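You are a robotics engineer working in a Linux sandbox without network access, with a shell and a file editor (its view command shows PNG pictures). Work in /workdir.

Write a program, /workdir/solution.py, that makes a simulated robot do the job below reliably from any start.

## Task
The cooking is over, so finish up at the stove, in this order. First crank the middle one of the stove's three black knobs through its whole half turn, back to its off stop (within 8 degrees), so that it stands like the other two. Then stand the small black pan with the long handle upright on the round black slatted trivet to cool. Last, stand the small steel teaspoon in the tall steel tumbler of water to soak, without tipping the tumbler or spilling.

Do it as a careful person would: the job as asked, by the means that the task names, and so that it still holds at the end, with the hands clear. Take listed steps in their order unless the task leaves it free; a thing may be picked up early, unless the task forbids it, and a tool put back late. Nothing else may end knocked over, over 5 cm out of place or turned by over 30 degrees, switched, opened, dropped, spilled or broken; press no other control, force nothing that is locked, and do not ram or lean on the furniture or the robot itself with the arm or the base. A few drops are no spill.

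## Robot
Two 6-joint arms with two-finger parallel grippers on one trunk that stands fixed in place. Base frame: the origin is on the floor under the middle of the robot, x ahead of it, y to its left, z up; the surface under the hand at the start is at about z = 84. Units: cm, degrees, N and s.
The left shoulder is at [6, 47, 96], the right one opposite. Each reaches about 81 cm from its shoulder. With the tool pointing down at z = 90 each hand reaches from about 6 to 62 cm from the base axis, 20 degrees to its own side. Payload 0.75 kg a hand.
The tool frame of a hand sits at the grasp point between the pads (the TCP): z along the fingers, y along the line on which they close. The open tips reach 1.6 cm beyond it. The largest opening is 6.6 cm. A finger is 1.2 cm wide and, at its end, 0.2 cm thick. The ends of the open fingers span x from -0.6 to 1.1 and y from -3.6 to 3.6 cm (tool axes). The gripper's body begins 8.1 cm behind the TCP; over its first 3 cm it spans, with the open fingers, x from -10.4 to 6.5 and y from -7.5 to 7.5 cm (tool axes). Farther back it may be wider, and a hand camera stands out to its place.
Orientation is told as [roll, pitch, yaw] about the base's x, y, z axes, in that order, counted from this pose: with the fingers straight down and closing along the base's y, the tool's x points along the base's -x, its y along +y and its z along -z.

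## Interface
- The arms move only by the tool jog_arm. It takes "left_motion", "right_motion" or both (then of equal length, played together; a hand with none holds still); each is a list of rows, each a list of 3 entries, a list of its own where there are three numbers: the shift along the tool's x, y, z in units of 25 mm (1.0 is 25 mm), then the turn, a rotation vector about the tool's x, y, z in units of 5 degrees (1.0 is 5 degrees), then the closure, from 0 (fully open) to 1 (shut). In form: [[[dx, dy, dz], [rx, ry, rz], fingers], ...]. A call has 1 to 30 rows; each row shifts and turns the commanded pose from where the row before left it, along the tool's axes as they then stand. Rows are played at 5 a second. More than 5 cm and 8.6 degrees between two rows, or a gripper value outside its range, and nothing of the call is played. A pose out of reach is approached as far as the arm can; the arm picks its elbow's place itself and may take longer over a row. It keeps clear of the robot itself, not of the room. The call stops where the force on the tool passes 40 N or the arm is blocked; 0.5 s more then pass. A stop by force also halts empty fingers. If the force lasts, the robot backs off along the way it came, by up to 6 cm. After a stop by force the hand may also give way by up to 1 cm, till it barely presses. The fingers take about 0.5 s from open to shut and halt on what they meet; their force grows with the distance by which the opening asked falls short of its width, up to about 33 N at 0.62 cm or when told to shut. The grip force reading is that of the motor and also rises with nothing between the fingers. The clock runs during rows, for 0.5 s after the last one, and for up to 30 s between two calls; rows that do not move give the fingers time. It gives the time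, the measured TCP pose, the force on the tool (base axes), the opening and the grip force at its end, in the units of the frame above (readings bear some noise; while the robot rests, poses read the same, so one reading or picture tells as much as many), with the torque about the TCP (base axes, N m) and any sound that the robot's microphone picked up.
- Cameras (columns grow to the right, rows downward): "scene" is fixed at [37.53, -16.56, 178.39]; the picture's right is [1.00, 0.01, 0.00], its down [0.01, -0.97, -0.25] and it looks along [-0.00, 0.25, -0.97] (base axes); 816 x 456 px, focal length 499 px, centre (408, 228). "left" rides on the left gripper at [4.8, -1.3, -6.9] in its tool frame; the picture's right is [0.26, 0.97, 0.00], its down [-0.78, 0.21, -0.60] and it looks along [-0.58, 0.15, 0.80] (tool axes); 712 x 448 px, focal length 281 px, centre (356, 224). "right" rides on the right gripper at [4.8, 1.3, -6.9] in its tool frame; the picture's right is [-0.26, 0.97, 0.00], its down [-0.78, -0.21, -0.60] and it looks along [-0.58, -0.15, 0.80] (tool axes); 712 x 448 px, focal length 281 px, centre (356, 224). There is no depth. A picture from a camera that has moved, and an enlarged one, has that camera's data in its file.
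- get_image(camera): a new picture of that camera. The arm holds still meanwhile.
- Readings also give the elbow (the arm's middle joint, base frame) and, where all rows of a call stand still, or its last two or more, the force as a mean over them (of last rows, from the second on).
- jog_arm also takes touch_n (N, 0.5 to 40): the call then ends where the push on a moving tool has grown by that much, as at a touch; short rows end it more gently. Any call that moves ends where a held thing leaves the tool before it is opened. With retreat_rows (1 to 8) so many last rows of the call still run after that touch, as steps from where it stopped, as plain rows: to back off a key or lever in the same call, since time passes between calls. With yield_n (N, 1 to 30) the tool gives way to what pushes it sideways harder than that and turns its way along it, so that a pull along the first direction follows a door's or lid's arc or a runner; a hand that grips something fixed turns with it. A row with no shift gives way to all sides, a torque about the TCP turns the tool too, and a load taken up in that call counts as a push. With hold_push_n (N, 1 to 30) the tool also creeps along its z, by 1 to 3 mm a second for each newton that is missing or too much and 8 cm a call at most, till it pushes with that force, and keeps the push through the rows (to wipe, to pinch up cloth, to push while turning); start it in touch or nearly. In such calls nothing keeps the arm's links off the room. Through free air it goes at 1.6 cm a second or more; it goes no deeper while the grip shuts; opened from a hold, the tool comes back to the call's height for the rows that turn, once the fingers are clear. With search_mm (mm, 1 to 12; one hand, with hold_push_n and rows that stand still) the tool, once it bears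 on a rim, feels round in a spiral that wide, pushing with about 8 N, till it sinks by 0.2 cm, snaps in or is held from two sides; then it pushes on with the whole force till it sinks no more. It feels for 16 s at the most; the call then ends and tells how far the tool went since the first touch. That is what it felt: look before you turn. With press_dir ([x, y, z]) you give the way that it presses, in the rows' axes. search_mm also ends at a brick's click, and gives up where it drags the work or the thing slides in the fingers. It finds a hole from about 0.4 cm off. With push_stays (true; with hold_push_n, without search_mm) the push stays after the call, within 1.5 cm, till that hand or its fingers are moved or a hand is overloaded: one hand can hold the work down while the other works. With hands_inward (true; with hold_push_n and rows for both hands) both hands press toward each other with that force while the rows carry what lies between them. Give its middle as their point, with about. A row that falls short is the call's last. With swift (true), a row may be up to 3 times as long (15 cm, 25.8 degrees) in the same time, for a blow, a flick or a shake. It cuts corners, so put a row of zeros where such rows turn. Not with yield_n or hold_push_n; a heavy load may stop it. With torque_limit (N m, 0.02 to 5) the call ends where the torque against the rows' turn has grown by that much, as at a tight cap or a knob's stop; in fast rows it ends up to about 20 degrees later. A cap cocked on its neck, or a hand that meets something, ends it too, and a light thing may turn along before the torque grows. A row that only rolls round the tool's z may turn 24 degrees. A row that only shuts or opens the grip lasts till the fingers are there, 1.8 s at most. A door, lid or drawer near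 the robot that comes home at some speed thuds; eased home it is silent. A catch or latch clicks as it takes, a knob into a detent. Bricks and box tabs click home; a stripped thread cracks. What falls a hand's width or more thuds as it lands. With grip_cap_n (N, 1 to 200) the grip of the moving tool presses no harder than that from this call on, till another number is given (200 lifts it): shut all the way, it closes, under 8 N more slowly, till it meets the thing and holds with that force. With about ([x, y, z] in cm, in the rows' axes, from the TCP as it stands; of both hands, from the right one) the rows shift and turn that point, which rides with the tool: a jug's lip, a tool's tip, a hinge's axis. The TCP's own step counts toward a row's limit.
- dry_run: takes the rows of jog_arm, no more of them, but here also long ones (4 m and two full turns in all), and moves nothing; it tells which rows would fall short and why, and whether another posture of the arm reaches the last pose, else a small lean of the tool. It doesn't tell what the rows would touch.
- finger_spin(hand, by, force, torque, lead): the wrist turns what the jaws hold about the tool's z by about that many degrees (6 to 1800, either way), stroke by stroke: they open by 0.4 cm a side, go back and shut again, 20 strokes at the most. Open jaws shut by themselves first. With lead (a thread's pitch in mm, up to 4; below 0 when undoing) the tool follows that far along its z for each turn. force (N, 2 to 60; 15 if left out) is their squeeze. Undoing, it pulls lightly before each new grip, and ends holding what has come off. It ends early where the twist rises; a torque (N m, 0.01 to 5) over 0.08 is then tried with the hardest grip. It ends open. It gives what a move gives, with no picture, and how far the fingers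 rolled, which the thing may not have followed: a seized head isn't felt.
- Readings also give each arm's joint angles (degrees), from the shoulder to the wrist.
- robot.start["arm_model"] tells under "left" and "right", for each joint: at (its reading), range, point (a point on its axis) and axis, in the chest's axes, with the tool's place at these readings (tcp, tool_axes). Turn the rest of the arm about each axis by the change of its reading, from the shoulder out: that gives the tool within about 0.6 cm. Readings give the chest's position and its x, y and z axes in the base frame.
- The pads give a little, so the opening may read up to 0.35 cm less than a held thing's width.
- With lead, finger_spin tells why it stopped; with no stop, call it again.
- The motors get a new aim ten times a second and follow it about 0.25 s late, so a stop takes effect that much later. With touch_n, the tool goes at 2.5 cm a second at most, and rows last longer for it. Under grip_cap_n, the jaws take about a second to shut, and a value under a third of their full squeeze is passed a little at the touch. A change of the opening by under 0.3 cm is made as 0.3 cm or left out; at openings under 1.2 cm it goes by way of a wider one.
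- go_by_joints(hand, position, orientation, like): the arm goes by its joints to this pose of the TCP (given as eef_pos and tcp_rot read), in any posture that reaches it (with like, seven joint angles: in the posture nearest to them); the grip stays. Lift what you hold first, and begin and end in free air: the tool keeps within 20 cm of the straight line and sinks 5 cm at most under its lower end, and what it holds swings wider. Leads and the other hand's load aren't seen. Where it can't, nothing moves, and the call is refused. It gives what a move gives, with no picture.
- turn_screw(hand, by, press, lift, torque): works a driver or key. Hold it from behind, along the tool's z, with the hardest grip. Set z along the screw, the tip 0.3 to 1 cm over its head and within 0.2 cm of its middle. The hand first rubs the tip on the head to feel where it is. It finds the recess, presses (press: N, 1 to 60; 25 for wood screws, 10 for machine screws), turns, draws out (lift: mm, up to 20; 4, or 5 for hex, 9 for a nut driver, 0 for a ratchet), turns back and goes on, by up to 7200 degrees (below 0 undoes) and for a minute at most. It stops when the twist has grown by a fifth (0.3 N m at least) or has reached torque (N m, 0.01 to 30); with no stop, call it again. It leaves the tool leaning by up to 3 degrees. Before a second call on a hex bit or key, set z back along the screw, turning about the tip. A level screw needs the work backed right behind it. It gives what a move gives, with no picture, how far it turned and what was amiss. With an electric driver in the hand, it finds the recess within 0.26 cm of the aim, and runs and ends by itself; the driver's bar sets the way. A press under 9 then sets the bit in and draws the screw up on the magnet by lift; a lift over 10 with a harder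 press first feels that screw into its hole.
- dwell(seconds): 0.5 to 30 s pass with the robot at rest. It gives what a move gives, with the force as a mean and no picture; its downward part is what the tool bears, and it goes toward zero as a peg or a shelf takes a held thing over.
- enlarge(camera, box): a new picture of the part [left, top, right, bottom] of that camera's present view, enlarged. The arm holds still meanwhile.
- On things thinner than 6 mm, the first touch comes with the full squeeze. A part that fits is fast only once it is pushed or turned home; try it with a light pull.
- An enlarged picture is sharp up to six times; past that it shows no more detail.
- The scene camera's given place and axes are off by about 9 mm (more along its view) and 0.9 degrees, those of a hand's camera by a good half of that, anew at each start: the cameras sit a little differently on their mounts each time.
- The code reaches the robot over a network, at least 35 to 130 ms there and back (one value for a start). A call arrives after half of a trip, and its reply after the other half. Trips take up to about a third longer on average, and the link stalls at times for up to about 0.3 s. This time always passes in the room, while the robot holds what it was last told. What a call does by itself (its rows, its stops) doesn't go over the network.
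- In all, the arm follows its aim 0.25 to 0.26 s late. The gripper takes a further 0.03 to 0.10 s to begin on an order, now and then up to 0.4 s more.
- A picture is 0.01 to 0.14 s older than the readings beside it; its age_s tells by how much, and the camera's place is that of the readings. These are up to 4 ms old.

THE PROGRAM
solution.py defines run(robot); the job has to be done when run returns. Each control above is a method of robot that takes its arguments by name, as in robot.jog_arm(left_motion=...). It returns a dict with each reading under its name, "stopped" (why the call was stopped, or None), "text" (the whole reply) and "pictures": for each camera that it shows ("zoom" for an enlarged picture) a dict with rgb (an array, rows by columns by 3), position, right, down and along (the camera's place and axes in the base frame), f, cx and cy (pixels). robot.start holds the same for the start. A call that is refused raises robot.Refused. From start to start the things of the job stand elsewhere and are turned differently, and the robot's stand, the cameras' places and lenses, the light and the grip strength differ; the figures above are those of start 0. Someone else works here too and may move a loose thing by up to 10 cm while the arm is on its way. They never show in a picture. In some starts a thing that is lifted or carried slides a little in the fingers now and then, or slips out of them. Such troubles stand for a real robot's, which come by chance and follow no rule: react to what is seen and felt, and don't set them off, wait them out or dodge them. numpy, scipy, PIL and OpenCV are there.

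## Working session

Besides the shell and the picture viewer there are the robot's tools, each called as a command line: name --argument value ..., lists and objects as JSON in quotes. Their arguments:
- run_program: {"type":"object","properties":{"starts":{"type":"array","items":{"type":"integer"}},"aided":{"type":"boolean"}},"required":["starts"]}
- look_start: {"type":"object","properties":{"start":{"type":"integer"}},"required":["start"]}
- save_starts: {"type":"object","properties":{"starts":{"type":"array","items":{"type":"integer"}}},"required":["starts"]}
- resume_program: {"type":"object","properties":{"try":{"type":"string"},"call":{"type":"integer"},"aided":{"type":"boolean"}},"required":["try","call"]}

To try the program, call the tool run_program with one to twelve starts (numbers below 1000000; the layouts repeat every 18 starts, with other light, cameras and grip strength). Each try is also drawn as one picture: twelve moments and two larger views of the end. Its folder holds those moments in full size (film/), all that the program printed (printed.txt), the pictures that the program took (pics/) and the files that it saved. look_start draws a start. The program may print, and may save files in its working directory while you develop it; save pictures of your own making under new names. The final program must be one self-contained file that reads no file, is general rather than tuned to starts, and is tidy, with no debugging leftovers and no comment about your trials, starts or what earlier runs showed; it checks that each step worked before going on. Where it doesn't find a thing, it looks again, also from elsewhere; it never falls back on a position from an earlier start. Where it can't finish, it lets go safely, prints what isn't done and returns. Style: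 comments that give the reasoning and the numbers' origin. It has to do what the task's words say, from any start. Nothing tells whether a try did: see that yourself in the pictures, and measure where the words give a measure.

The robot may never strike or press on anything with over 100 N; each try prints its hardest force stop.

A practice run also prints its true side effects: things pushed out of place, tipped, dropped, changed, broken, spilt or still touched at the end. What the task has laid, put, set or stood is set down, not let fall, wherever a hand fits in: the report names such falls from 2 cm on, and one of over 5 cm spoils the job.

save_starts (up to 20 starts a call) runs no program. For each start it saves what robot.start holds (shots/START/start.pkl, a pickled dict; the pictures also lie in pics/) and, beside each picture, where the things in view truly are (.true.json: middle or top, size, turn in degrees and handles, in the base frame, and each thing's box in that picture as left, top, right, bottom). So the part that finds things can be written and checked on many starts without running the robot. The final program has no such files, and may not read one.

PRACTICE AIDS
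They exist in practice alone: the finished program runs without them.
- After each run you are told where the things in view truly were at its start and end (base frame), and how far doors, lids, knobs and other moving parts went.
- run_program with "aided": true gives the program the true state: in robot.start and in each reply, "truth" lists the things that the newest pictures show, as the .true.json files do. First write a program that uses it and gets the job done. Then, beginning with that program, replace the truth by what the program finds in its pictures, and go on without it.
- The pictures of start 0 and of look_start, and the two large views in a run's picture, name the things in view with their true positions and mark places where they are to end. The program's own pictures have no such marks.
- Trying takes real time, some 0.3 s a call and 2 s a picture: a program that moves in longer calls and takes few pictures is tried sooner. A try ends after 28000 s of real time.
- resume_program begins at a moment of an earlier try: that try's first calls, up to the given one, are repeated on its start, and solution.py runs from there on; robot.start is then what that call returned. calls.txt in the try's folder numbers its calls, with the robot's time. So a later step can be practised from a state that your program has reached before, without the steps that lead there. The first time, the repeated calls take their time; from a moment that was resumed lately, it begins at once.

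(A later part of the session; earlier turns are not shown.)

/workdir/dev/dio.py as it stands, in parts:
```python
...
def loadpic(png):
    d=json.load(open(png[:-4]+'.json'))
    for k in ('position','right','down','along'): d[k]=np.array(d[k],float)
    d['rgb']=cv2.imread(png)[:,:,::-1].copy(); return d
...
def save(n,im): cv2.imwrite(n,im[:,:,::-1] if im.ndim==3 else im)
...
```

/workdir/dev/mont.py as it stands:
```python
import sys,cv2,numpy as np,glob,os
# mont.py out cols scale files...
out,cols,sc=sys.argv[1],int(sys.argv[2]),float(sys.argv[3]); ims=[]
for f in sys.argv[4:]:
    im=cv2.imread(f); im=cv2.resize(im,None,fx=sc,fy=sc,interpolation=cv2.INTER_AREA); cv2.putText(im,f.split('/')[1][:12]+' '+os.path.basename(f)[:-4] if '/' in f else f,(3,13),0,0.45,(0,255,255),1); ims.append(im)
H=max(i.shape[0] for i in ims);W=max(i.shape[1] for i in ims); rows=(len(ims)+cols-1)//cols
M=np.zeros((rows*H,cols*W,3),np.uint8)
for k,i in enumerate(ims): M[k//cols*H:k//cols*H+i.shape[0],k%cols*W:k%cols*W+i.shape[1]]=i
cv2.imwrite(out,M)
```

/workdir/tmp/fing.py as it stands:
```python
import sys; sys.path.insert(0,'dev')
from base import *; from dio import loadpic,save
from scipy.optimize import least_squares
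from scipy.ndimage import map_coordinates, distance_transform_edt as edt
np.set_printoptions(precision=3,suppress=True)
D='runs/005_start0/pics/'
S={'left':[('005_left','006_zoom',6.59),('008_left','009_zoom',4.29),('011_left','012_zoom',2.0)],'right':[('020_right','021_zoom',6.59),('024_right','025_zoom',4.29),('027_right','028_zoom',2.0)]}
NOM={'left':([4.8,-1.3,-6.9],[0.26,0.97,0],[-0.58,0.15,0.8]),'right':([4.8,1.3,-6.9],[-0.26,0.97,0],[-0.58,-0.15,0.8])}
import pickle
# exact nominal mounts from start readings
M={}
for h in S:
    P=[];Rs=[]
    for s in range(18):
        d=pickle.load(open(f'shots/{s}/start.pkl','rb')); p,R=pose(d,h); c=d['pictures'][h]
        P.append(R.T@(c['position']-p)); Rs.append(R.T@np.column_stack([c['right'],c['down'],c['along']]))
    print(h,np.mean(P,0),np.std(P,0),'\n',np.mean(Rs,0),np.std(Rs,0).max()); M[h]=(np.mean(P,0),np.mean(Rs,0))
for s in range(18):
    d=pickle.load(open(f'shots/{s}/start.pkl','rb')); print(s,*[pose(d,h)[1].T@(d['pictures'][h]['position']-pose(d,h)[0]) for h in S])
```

View /workdir/tmp/m.png

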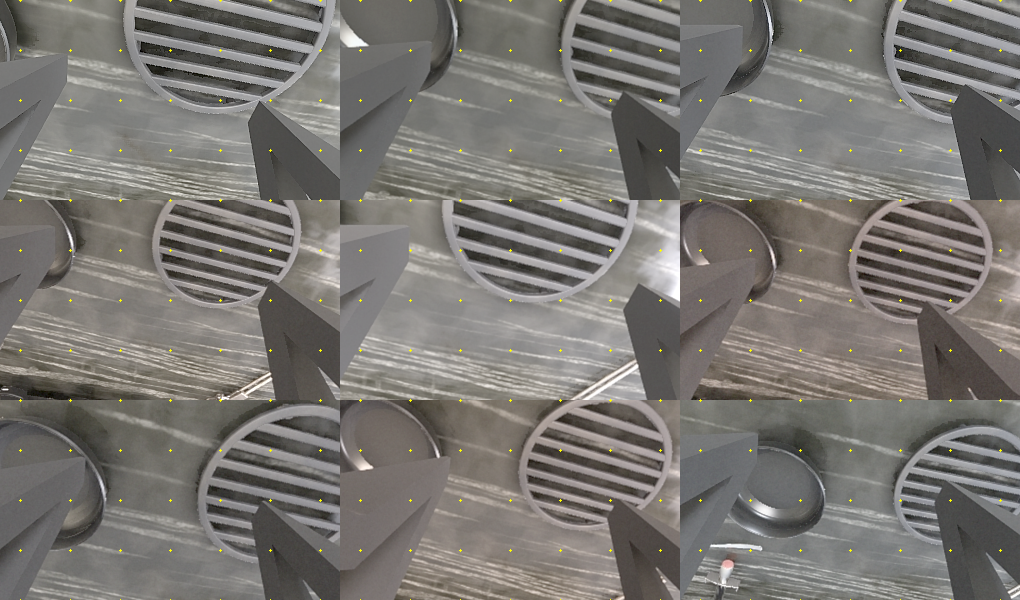

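```bash
cd /workdir; sed -i '/^for s in range(18):$/,$d' tmp/fing.py; cat >> tmp/fing.py <<'E'
M['left']=(np.array([4.78,-1.298,-6.942]),M['left'][1]); M['right']=(np.array([4.808,1.348,-6.891]),M['right'][1])
def sdf(pic):
    g=cv2.GaussianBlur(pic['rgb'].astype(np.float32).mean(2),(0,0),0.7); m=g<115
    return np.where(m,0.5-edt(m),edt(~m)-0.5)
data=[(h,loadpic(D+n+'.png'),g) for h in S for a,b,g in S[h] for n in (b,)]; data=[(h,p,g,sdf(p)) for h,p,g in data]
def pts(m,g):
    w,tz,th,rx,ry,ex=m; out=[]
    for s in (-1,1):
        t=np.linspace(0.1,2.2,14)[:,None]
        out.append(np.array([w,s*(g/2+th),tz])+t*[rx,s*ry,-1]); out.append(np.array([-w,s*g/2,tz])+t*[-ex,0,-1])
        if g>4: out.append(np.array([0,s*g/2,tz])+np.linspace(-w,w,7)[:,None]*[1,0,0])
        out.append(np.array([[w,s*(g/2+th/2),tz]]*3))
    return np.vstack(out)
def uv(h,p,P,c):
    q=(P-M[h][0]-c[:3])@(Rot.from_rotvec(c[3:]).as_matrix()@M[h][1]); return q[:,:2]/q[:,2:]*p['f']+[p['cx'],p['cy']]
def res(x):
    r=[]
    for h,p,g,sd in data:
        c=x[6:12] if h=='left' else x[12:]; u=uv(h,p,pts(x[:6],g),c)
        ok=(u[:,0]>1)&(u[:,0]<710)&(u[:,1]>1)&(u[:,1]<446)
        r.append(map_coordinates(sd,[u[:,1]-.5,u[:,0]-.5],order=1,mode='nearest')*ok)
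    return np.r_[np.concatenate(r),(x[1]-1.6)*300,x[6:9]*2,x[12:15]*2,x[9:12]*200,x[15:]*200]
best=None
for k in range(25):
    x0=np.r_[0.6,1.6,0.2,0.15,0.4,0.15,np.random.randn(3)*.3,0,0,0,np.random.randn(3)*.3,0,0,0]
    f=least_squares(res,x0,loss='soft_l1',f_scale=2,diff_step=None,x_scale=np.r_[[1]*9,[.05]*3,1,1,1,[.05]*3])
    if best is None or f.cost<best.cost: best=f
x=best.x; print(best.cost,x[:6],x[6:12],x[12:],np.abs(best.fun).mean())
ims=[]
for h,p,g,sd in data:
    im=p['rgb'].copy()
    for u in uv(h,p,pts(x[:6],g),x[6:12] if h=='left' else x[12:]): cv2.circle(im,(int(u[0]),int(u[1])),2,(255,0,0),-1)
    ims.append(cv2.resize(im,None,fx=.7,fy=.7))
save('tmp/m.png',np.vstack([np.hstack(ims[:3]),np.hstack(ims[3:])]))
E
python3 tmp/fing.py | tail -2
```

```text
 [ 0.    -0.597  0.802]] 0.0009647236997131973
498.3381262903994 [0.498 1.6   0.131 0.243 0.34  0.141] [ 0.037  0.504  0.076  0.012 -0.001 -0.002] [-0.704  0.39   0.464 -0.025 -0.012 -0.014] 1.2050298421338352
```

View /workdir/tmp/m.png

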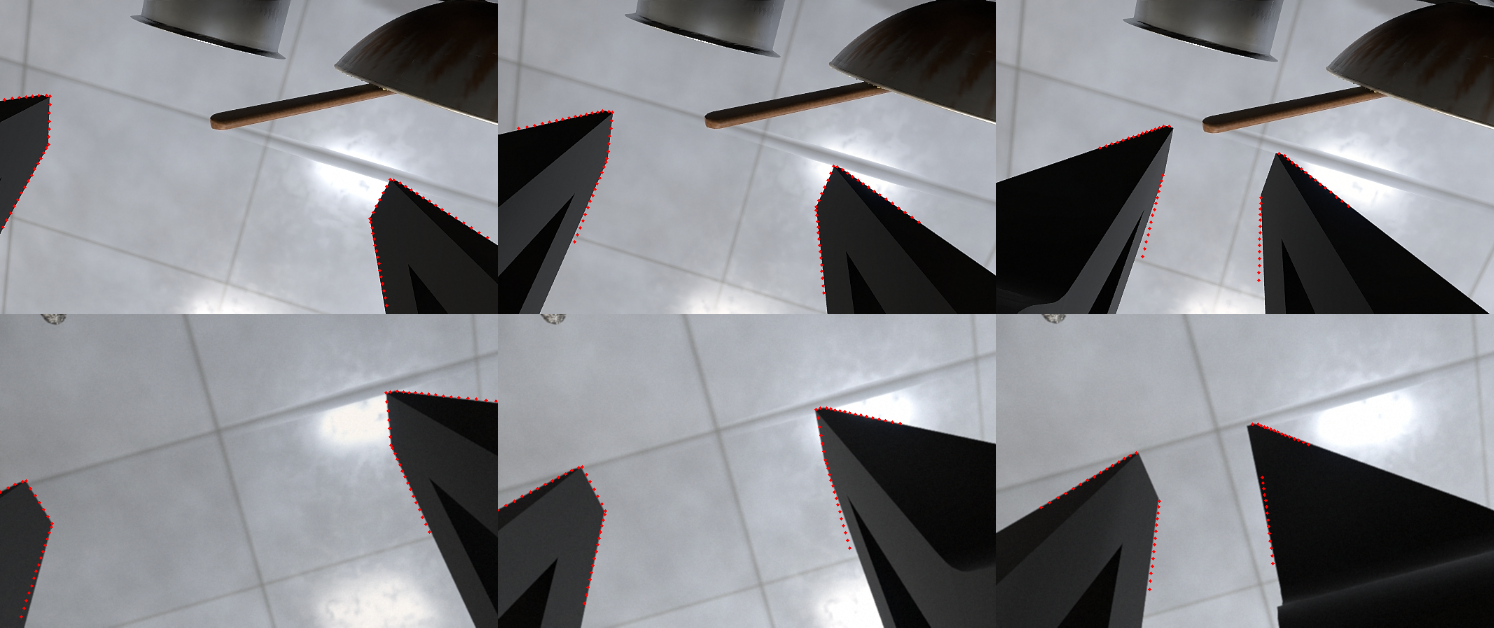

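```bash
cd /workdir; python3 - <<'E'
s=open('tmp/fing.py').read()
s=s.replace("w,tz,th,rx,ry,ex=m;","w,g0,th,rx,ry,ex,ey,tz=m; g=g+g0;").replace("t*[-ex,0,-1]","t*[-ex,s*ey,-1]")
s=s.replace("c=x[6:12] if h=='left' else x[12:]; u=uv(h,p,pts(x[:6],g),c)","c=x[8:14] if h=='left' else x[14:]; u=uv(h,p,pts(x[:8],g),c)")
s=s.replace("(x[1]-1.6)*300,x[6:9]*2,x[12:15]*2,x[9:12]*200,x[15:]*200","(x[7]-1.6)*300,x[8:11]*2,x[14:17]*2,x[11:14]*200,x[17:]*200")
s=s.replace("np.r_[0.6,1.6,0.2,0.15,0.4,0.15,","np.r_[0.55,0,0.2,0.15,0.4,0.15,0,1.6,").replace("[1]*9","[1]*11").replace("print(best.cost,x[:6],x[6:12],x[12:]","print(best.cost,x[:8],x[8:14],x[14:]").replace("pts(x[:6],g),x[6:12] if h=='left' else x[12:]","pts(x[:8],g),x[8:14] if h=='left' else x[14:]")
s=s.replace("for n in (b,)]","for n in (b,) if not (h=='right' and g<3)]").replace("np.hstack(ims[3:])","np.hstack(ims[3:]+ims[:1])").replace("2.2,14","3.0,14")
open('tmp/fing.py','w').write(s)
E
python3 tmp/fing.py | tail -1; python3 dev/mont.py tmp/m.png 2 1 runs/005_start0/pics/0{05,08,11,14}_left.png
```

```text
 [ 0.    -0.597  0.802]] 0.0009647236997131973Traceback (most recent call last):
  File "/workdir/tmp/fing.py", line 43, in <module>
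    f=least_squares(res,x0,loss='soft_l1',f_scale=2,diff_step=None,x_scale=np.r_[[1]*11,[.05]*3,1,1,1,[.05]*3])
    return func(*args, **kwargs)
    result = trf(vector_fun.fun, vector_fun.jac, x0, f0, J0, lb, ub, ftol, xtol,
                 gtol, max_nfev, x_scale, loss_function, tr_solver,
                 tr_options.copy(), verbose, callback=callback_wrapped)
    return trf_no_bounds(
        fun, jac, x0, f0, J0, ftol, xtol, gtol, max_nfev, x_scale,
        loss_function, tr_solver, tr_options, verbose, callback=callback)
    cost_new = loss_function(f_new, cost_only=True)
    loss(z, rho, cost_only=cost_only)
    ~~~~^^^^^^^^^^^^^^^^^^^^^^^^^^^^^
    rho[0] = 2 * (t**0.5 - 1)
    ~~~^^^
ValueError: could not broadcast input array from shape (351,) into shape (379,)
```

View /workdir/tmp/m.png

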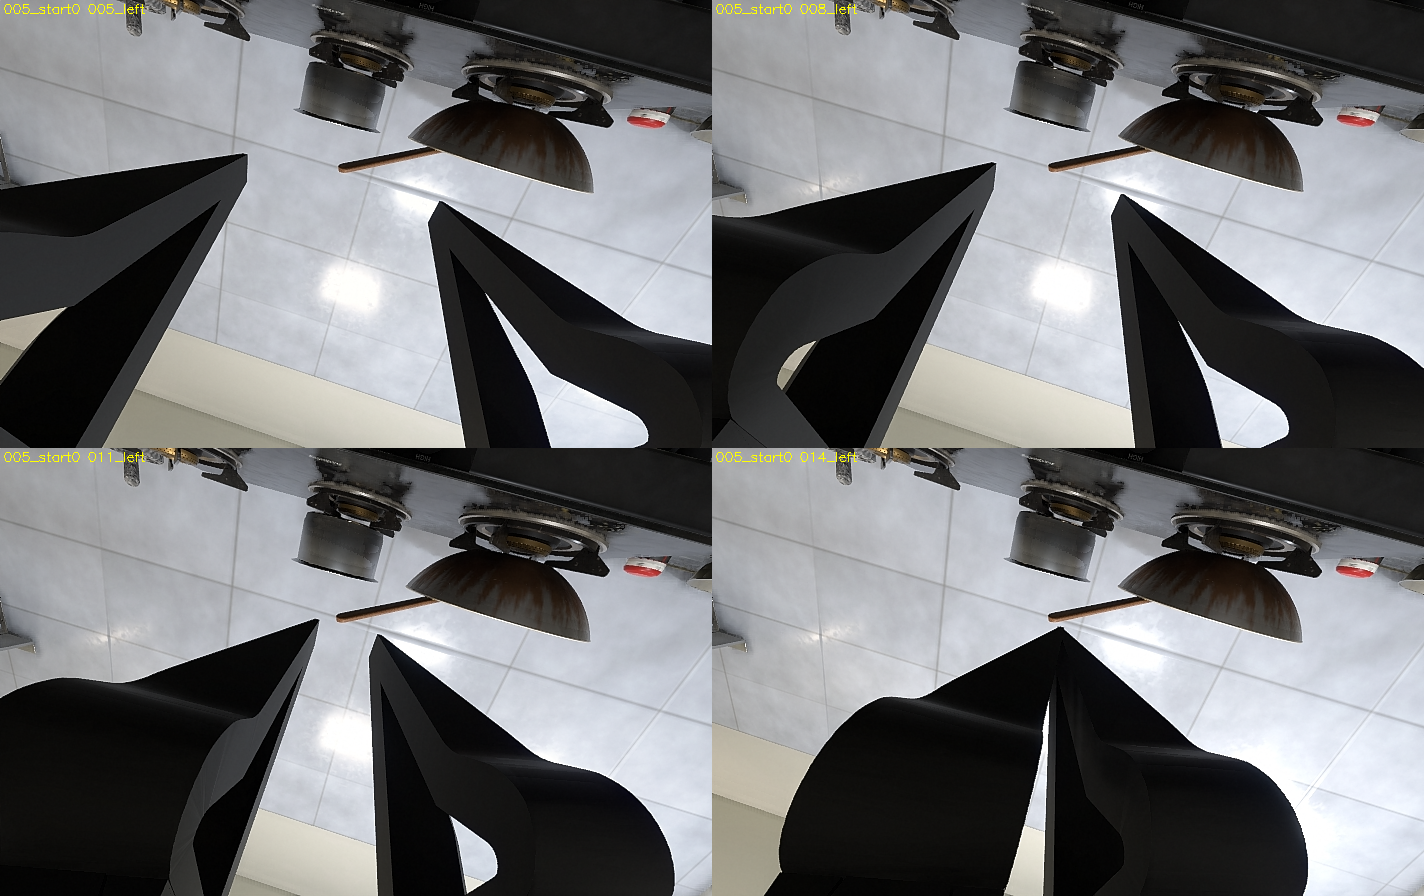

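```bash
cd /workdir; python3 - <<'E'
s=open('tmp/fing.py').read()
s=s.replace("g=g+g0;","wide=g>4; g=g+g0;").replace("if g>4: out","if wide: out").replace("for n in (b,) if","for n in (b,a) if")
s=s.replace("out.append(np.array([-w,s*g/2,tz])+t*[","out.append(np.array([-w,s*g/2,tz])+2*t*[")
s=s[:s.index("ims=[]")]+'''
ims=[]
def hull(g):
    out=[]
    for s in (-1,1):
        P=np.array([[0.55,0,1.65],[0.55,0.2,1.65],[-0.55,0,1.65],[1.5,0.2,-2.2],[1.5,1.7,-2.2],[2.6,0.3,-3.6],[2.6,2.5,-3.6],[3.0,0.4,-5.0],[3.0,3.4,-5.0],[-1.7,0.3,-7],[-1.7,3.4,-7],[2.2,3.4,-7]])
        P[:,1]=s*(P[:,1]+g/2); out.append(P)
    return out
for h,p,g in [(h,loadpic(D+a+'.png'),g) for h in S for a,b,g in S[h]]+[('left',loadpic(D+'014_left.png'),0),('right',loadpic(D+'030_right.png'),0)]:
    im=p['rgb'].copy(); c=x[8:14] if h=='left' else x[14:]
    for u in uv(h,p,pts(x[:8],g),c): cv2.circle(im,(int(u[0]),int(u[1])),2,(255,0,0),-1)
    for P in hull(g): cv2.polylines(im,[cv2.convexHull(uv(h,p,P,c).astype(np.int32))],True,(0,255,0),2)
    ims.append(cv2.resize(im,None,fx=.6,fy=.6))
save('tmp/m.png',np.vstack([np.hstack(ims[:4]),np.hstack(ims[4:])]))
'''
open('tmp/fing.py','w').write(s)
E
python3 tmp/fing.py | tail -1
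```

```text
61.192389397900556 [ 0.001  0.04  -0.003 -0.355  0.098  0.357  0.098  1.6  ] [ 0.643  0.353  0.382 -0.004 -0.003 -0.003] [-0.303  0.663  0.455 -0.001 -0.    -0.003] 0.29298076297750825
```

View /workdir/tmp/m.png

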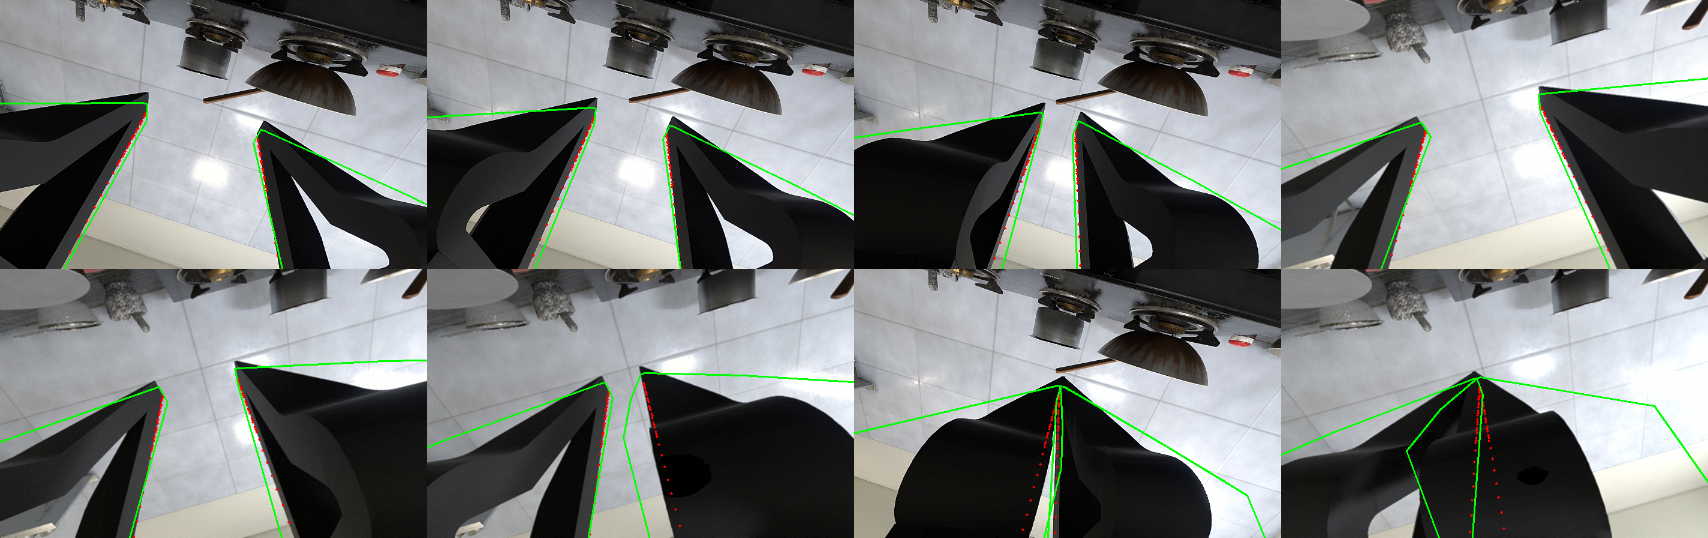

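```bash
cd /workdir && ls -la . dev tmp runs && cat dev/base.py dev/kin.py dev/travel.py
```

```text
.:
total 44
drwxr-xr-x  8 agent agent 4096 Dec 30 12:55 .
drwxr-xr-x 22 root  root  4096 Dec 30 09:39 ..
drwxr-xr-x  2 agent agent 4096 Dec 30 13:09 dev
drwxr-xr-x  2 agent agent 4096 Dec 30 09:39 pics
drwxr-xr-x 11 agent agent 4096 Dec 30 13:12 runs
drwxr-xr-x 20 agent agent 4096 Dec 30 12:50 shots
-rw-r--r--  1 agent agent 6246 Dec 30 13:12 solution.py
drwxr-xr-x  3 agent agent 4096 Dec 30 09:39 start0
drwxr-xr-x  2 agent agent 4096 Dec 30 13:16 tmp

dev:
total 52
drwxr-xr-x 2 agent agent 4096 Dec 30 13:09 .
drwxr-xr-x 8 agent agent 4096 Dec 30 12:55 ..
-rw-r--r-- 1 agent agent 2808 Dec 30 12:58 base.py
-rw-r--r-- 1 agent agent 1556 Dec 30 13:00 dio.py
-rw-r--r-- 1 agent agent 1612 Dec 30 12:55 e1.py
-rw-r--r-- 1 agent agent  988 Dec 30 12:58 e2.py
-rw-r--r-- 1 agent agent 1234 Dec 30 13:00 e3.py
-rw-r--r-- 1 agent agent 3564 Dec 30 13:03 e4.py
-rw-r--r-- 1 agent agent 1441 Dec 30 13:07 e5.py
-rw-r--r-- 1 agent agent 2225 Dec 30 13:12 e6.py
-rw-r--r-- 1 agent agent  883 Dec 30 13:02 kin.py
-rw-r--r-- 1 agent agent  618 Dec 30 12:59 mont.py
-rw-r--r-- 1 agent agent  368 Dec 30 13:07 travel.py

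runs:
total 44
drwxr-xr-x 11 agent agent 4096 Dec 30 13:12 .
drwxr-xr-x  8 agent agent 4096 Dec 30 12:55 ..
drwxr-xr-x  4 agent agent 4096 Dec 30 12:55 002_start17
drwxr-xr-x  4 agent agent 4096 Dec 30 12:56 003_start17
drwxr-xr-x  4 agent agent 4096 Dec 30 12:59 004_start14
drwxr-xr-x  4 agent agent 4096 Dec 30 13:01 005_start0
drwxr-xr-x  4 agent agent 4096 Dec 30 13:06 006_start3
drwxr-xr-x  4 agent agent 4096 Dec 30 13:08 007_start3
drwxr-xr-x  4 agent agent 4096 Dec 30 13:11 008_start3
drwxr-xr-x  4 agent agent 4096 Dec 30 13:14 009_start1
drwxr-xr-x  4 agent agent 4096 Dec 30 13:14 009_start9

tmp:
total 12960
drwxr-xr-x 2 agent agent    4096 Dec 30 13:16 .
drwxr-xr-x 8 agent agent    4096 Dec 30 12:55 ..
-rw-r--r-- 1 agent agent    3518 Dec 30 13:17 fing.py
-rw-r--r-- 1 agent agent    1116 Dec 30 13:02 k.py
-rw-r--r-- 1 agent agent   19572 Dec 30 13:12 log3.pkl
-rw-r--r-- 1 agent agent 1291681 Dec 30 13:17 m.png
-rw-r--r-- 1 agent agent 3617637 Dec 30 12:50 m0.png
-rw-r--r-- 1 agent agent 3442208 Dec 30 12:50 m1.png
-rw-r--r-- 1 agent agent 3689529 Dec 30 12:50 m2.png
-rw-r--r-- 1 agent agent 1174695 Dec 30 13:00 o.png
-rw-r--r-- 1 agent agent     257 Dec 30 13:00 o.py
-rw-r--r-- 1 agent agent     857 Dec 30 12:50 tab.py
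import time, pickle
import numpy as np, cv2
from scipy.spatial.transform import Rotation as Rot
DOWN = np.diag([-1.0, 1.0, -1.0])
def unit(v):
    v=np.asarray(v,float); return v/np.linalg.norm(v)
def rot(axis,deg): return Rot.from_rotvec(unit(axis)*np.radians(deg)).as_matrix()
def from_rpy(r): return Rot.from_euler('xyz',r,degrees=True).as_matrix()@DOWN
def to_rpy(R): return Rot.from_matrix(R@DOWN).as_euler('xyz',degrees=True)
def frame(z,y):
    z=unit(z); y=unit(np.asarray(y,float)-z*np.dot(y,z)); return np.column_stack([np.cross(y,z),y,z])
def pose(r,h): return np.array(r[h+'_eef_pos'],float), from_rpy(r[h+'_tcp_rot'])
def rows_between(p0,R0,p1,R1,g,step=2.5,turn=6.0):
    rv=Rot.from_matrix(R0.T@R1).as_rotvec()
    n=max(1,int(np.ceil(max(np.linalg.norm(p1-p0)/step,np.degrees(np.linalg.norm(rv))/turn))))
    rows=[];R=R0.copy()
    for i in range(n):
        rows.append([(R.T@(p1-p0)/n/2.5).tolist(),(np.degrees(rv)/n/5).tolist(),g])
        R=R@Rot.from_rotvec(rv/n).as_matrix()
    return rows
def show(tag,r,h):
    print(tag,'t',r['t'],r[h+'_eef_pos'],r[h+'_tcp_rot'],'F',r[h+'_ft_force'],'T',r[h+'_torque'],'gap',r[h+'_finger_gap'],r[h+'_gripper_force'],'q',r[h+'_joint angles'],r['stopped'],list(r.get('pictures',{})))
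def project(pic,P):
    d=np.asarray(P,float)-pic['position']; z=d@pic['along']
    return np.stack([pic['cx']+pic['f']*(d@pic['right'])/z,pic['cy']+pic['f']*(d@pic['down'])/z],-1)
def truth(r,name):
    t=r['truth']
    t=t['things'] if isinstance(t,dict) else t
    return [x for x in t if x['name']==name and 'centre' in x][0]
class Arm:
    def __init__(s,robot,h):
        s.robot=robot; s.h=h; s.r=robot.start; s.p,s.R=pose(s.r,h); s.g=min(1,max(0,1-s.r[h+'_finger_gap']/6.6))
    def play(s,rows,**kw):
        for i in range(0,len(rows),30):
            s.r=s.robot.jog_arm(**{s.h+'_motion':rows[i:i+30]},**kw)
            if s.r['stopped']:
                s.p,s.R=pose(s.r,s.h); print('STOP',s.r['stopped']); return False
        return True
    def go(s,p,R=None,g=None,step=2.5,turn=6.0,**kw):
        R=s.R if R is None else R
        if g is not None: s.g=g
        p=np.asarray(p,float); rows=rows_between(s.p,s.R,p,R,s.g,step,turn); s.p,s.R=p,R
        return s.play(rows,**kw)
    def fine(s,p,R=None):
        s.go(p,R); m,_=pose(s.r,s.h)
        if np.linalg.norm(m-p)>0.2: s.go(s.p+p-m)
    def grip(s,g,**kw):
        s.g=g; return s.play([[[0,0,0],[0,0,0],g]]*2,**kw)
    def show(s,tag):
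        r=s.r;h=s.h
        print(tag,r['t'],r[h+'_eef_pos'],'F',r[h+'_ft_force'],'T',r[h+'_torque'],'gap',r[h+'_finger_gap'],r[h+'_gripper_force'],'q',[round(x) for x in r[h+'_joint angles']],r['stopped'] or '',r.get('sound',''))
def direction(az,dip):
    a,d=np.radians([az,dip]); return np.array([np.cos(a)*np.cos(d),np.sin(a)*np.cos(d),-np.sin(d)])
import numpy as np
from base import *
UP=np.array([0,0,1.0])
L1,L2,L3=30.59,30.0,20.0
def ik(h,p,R):
    s=-1 if h=='left' else 1
    S=np.array([6,-47*s,96.0]); w=p-L3*R[:,2]-S
    a=np.arctan2(w[1],w[0]); D=np.linalg.norm(w); Dc=min(D,L1+L2-1e-3)
    line=np.arctan2(np.hypot(w[0],w[1]),w[2])
    u=line-np.arccos((L1**2+Dc**2-L2**2)/(2*L1*Dc)); f=line+np.arccos((L2**2+Dc**2-L1**2)/(2*L2*Dc))
    F=rot(UP,np.degrees(a))@rot([0,1,0],np.degrees(f))
    r5,r6,r7=Rot.from_matrix(F.T@R).as_euler('ZYZ',degrees=True)
    q2=np.degrees(u)-11.25
    return np.array([s*np.degrees(a),q2,np.degrees(f)-q2,s*r5,r6,s*r7]),D
def fk(h,q):
    s=-1 if h=='left' else 1
    S=np.array([6,-47*s,96.0]); A=rot(UP,s*q[0]); F=A@rot([0,1,0],q[1]+q[2])
    R=F@Rot.from_euler('ZYZ',[s*q[3],q[4],s*q[5]],degrees=True).as_matrix()
    return S+L1*(A@rot([0,1,0],q[1]+11.25))[:,2]+L2*F[:,2]+L3*R[:,2],R
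def travel(A,p,R):
    q0,_=ik(A.h,A.p,A.R); q1,_=ik(A.h,np.array(p,float),R)
    n=int(max(np.abs(q1-q0).max()/6,np.linalg.norm(p-A.p)/2.5))+1; rows=[]; pp,RR=A.p,A.R
    for i in range(1,n+1):
        Rn=fk(A.h,q0+(q1-q0)*i/n)[1] if i<n else R; pn=A.p+(p-A.p)*i/n
        rows+=rows_between(pp,RR,pn,Rn,A.g,4.5,8); pp,RR=pn,Rn
    A.p,A.R=pp,RR; return A.play(rows)
```

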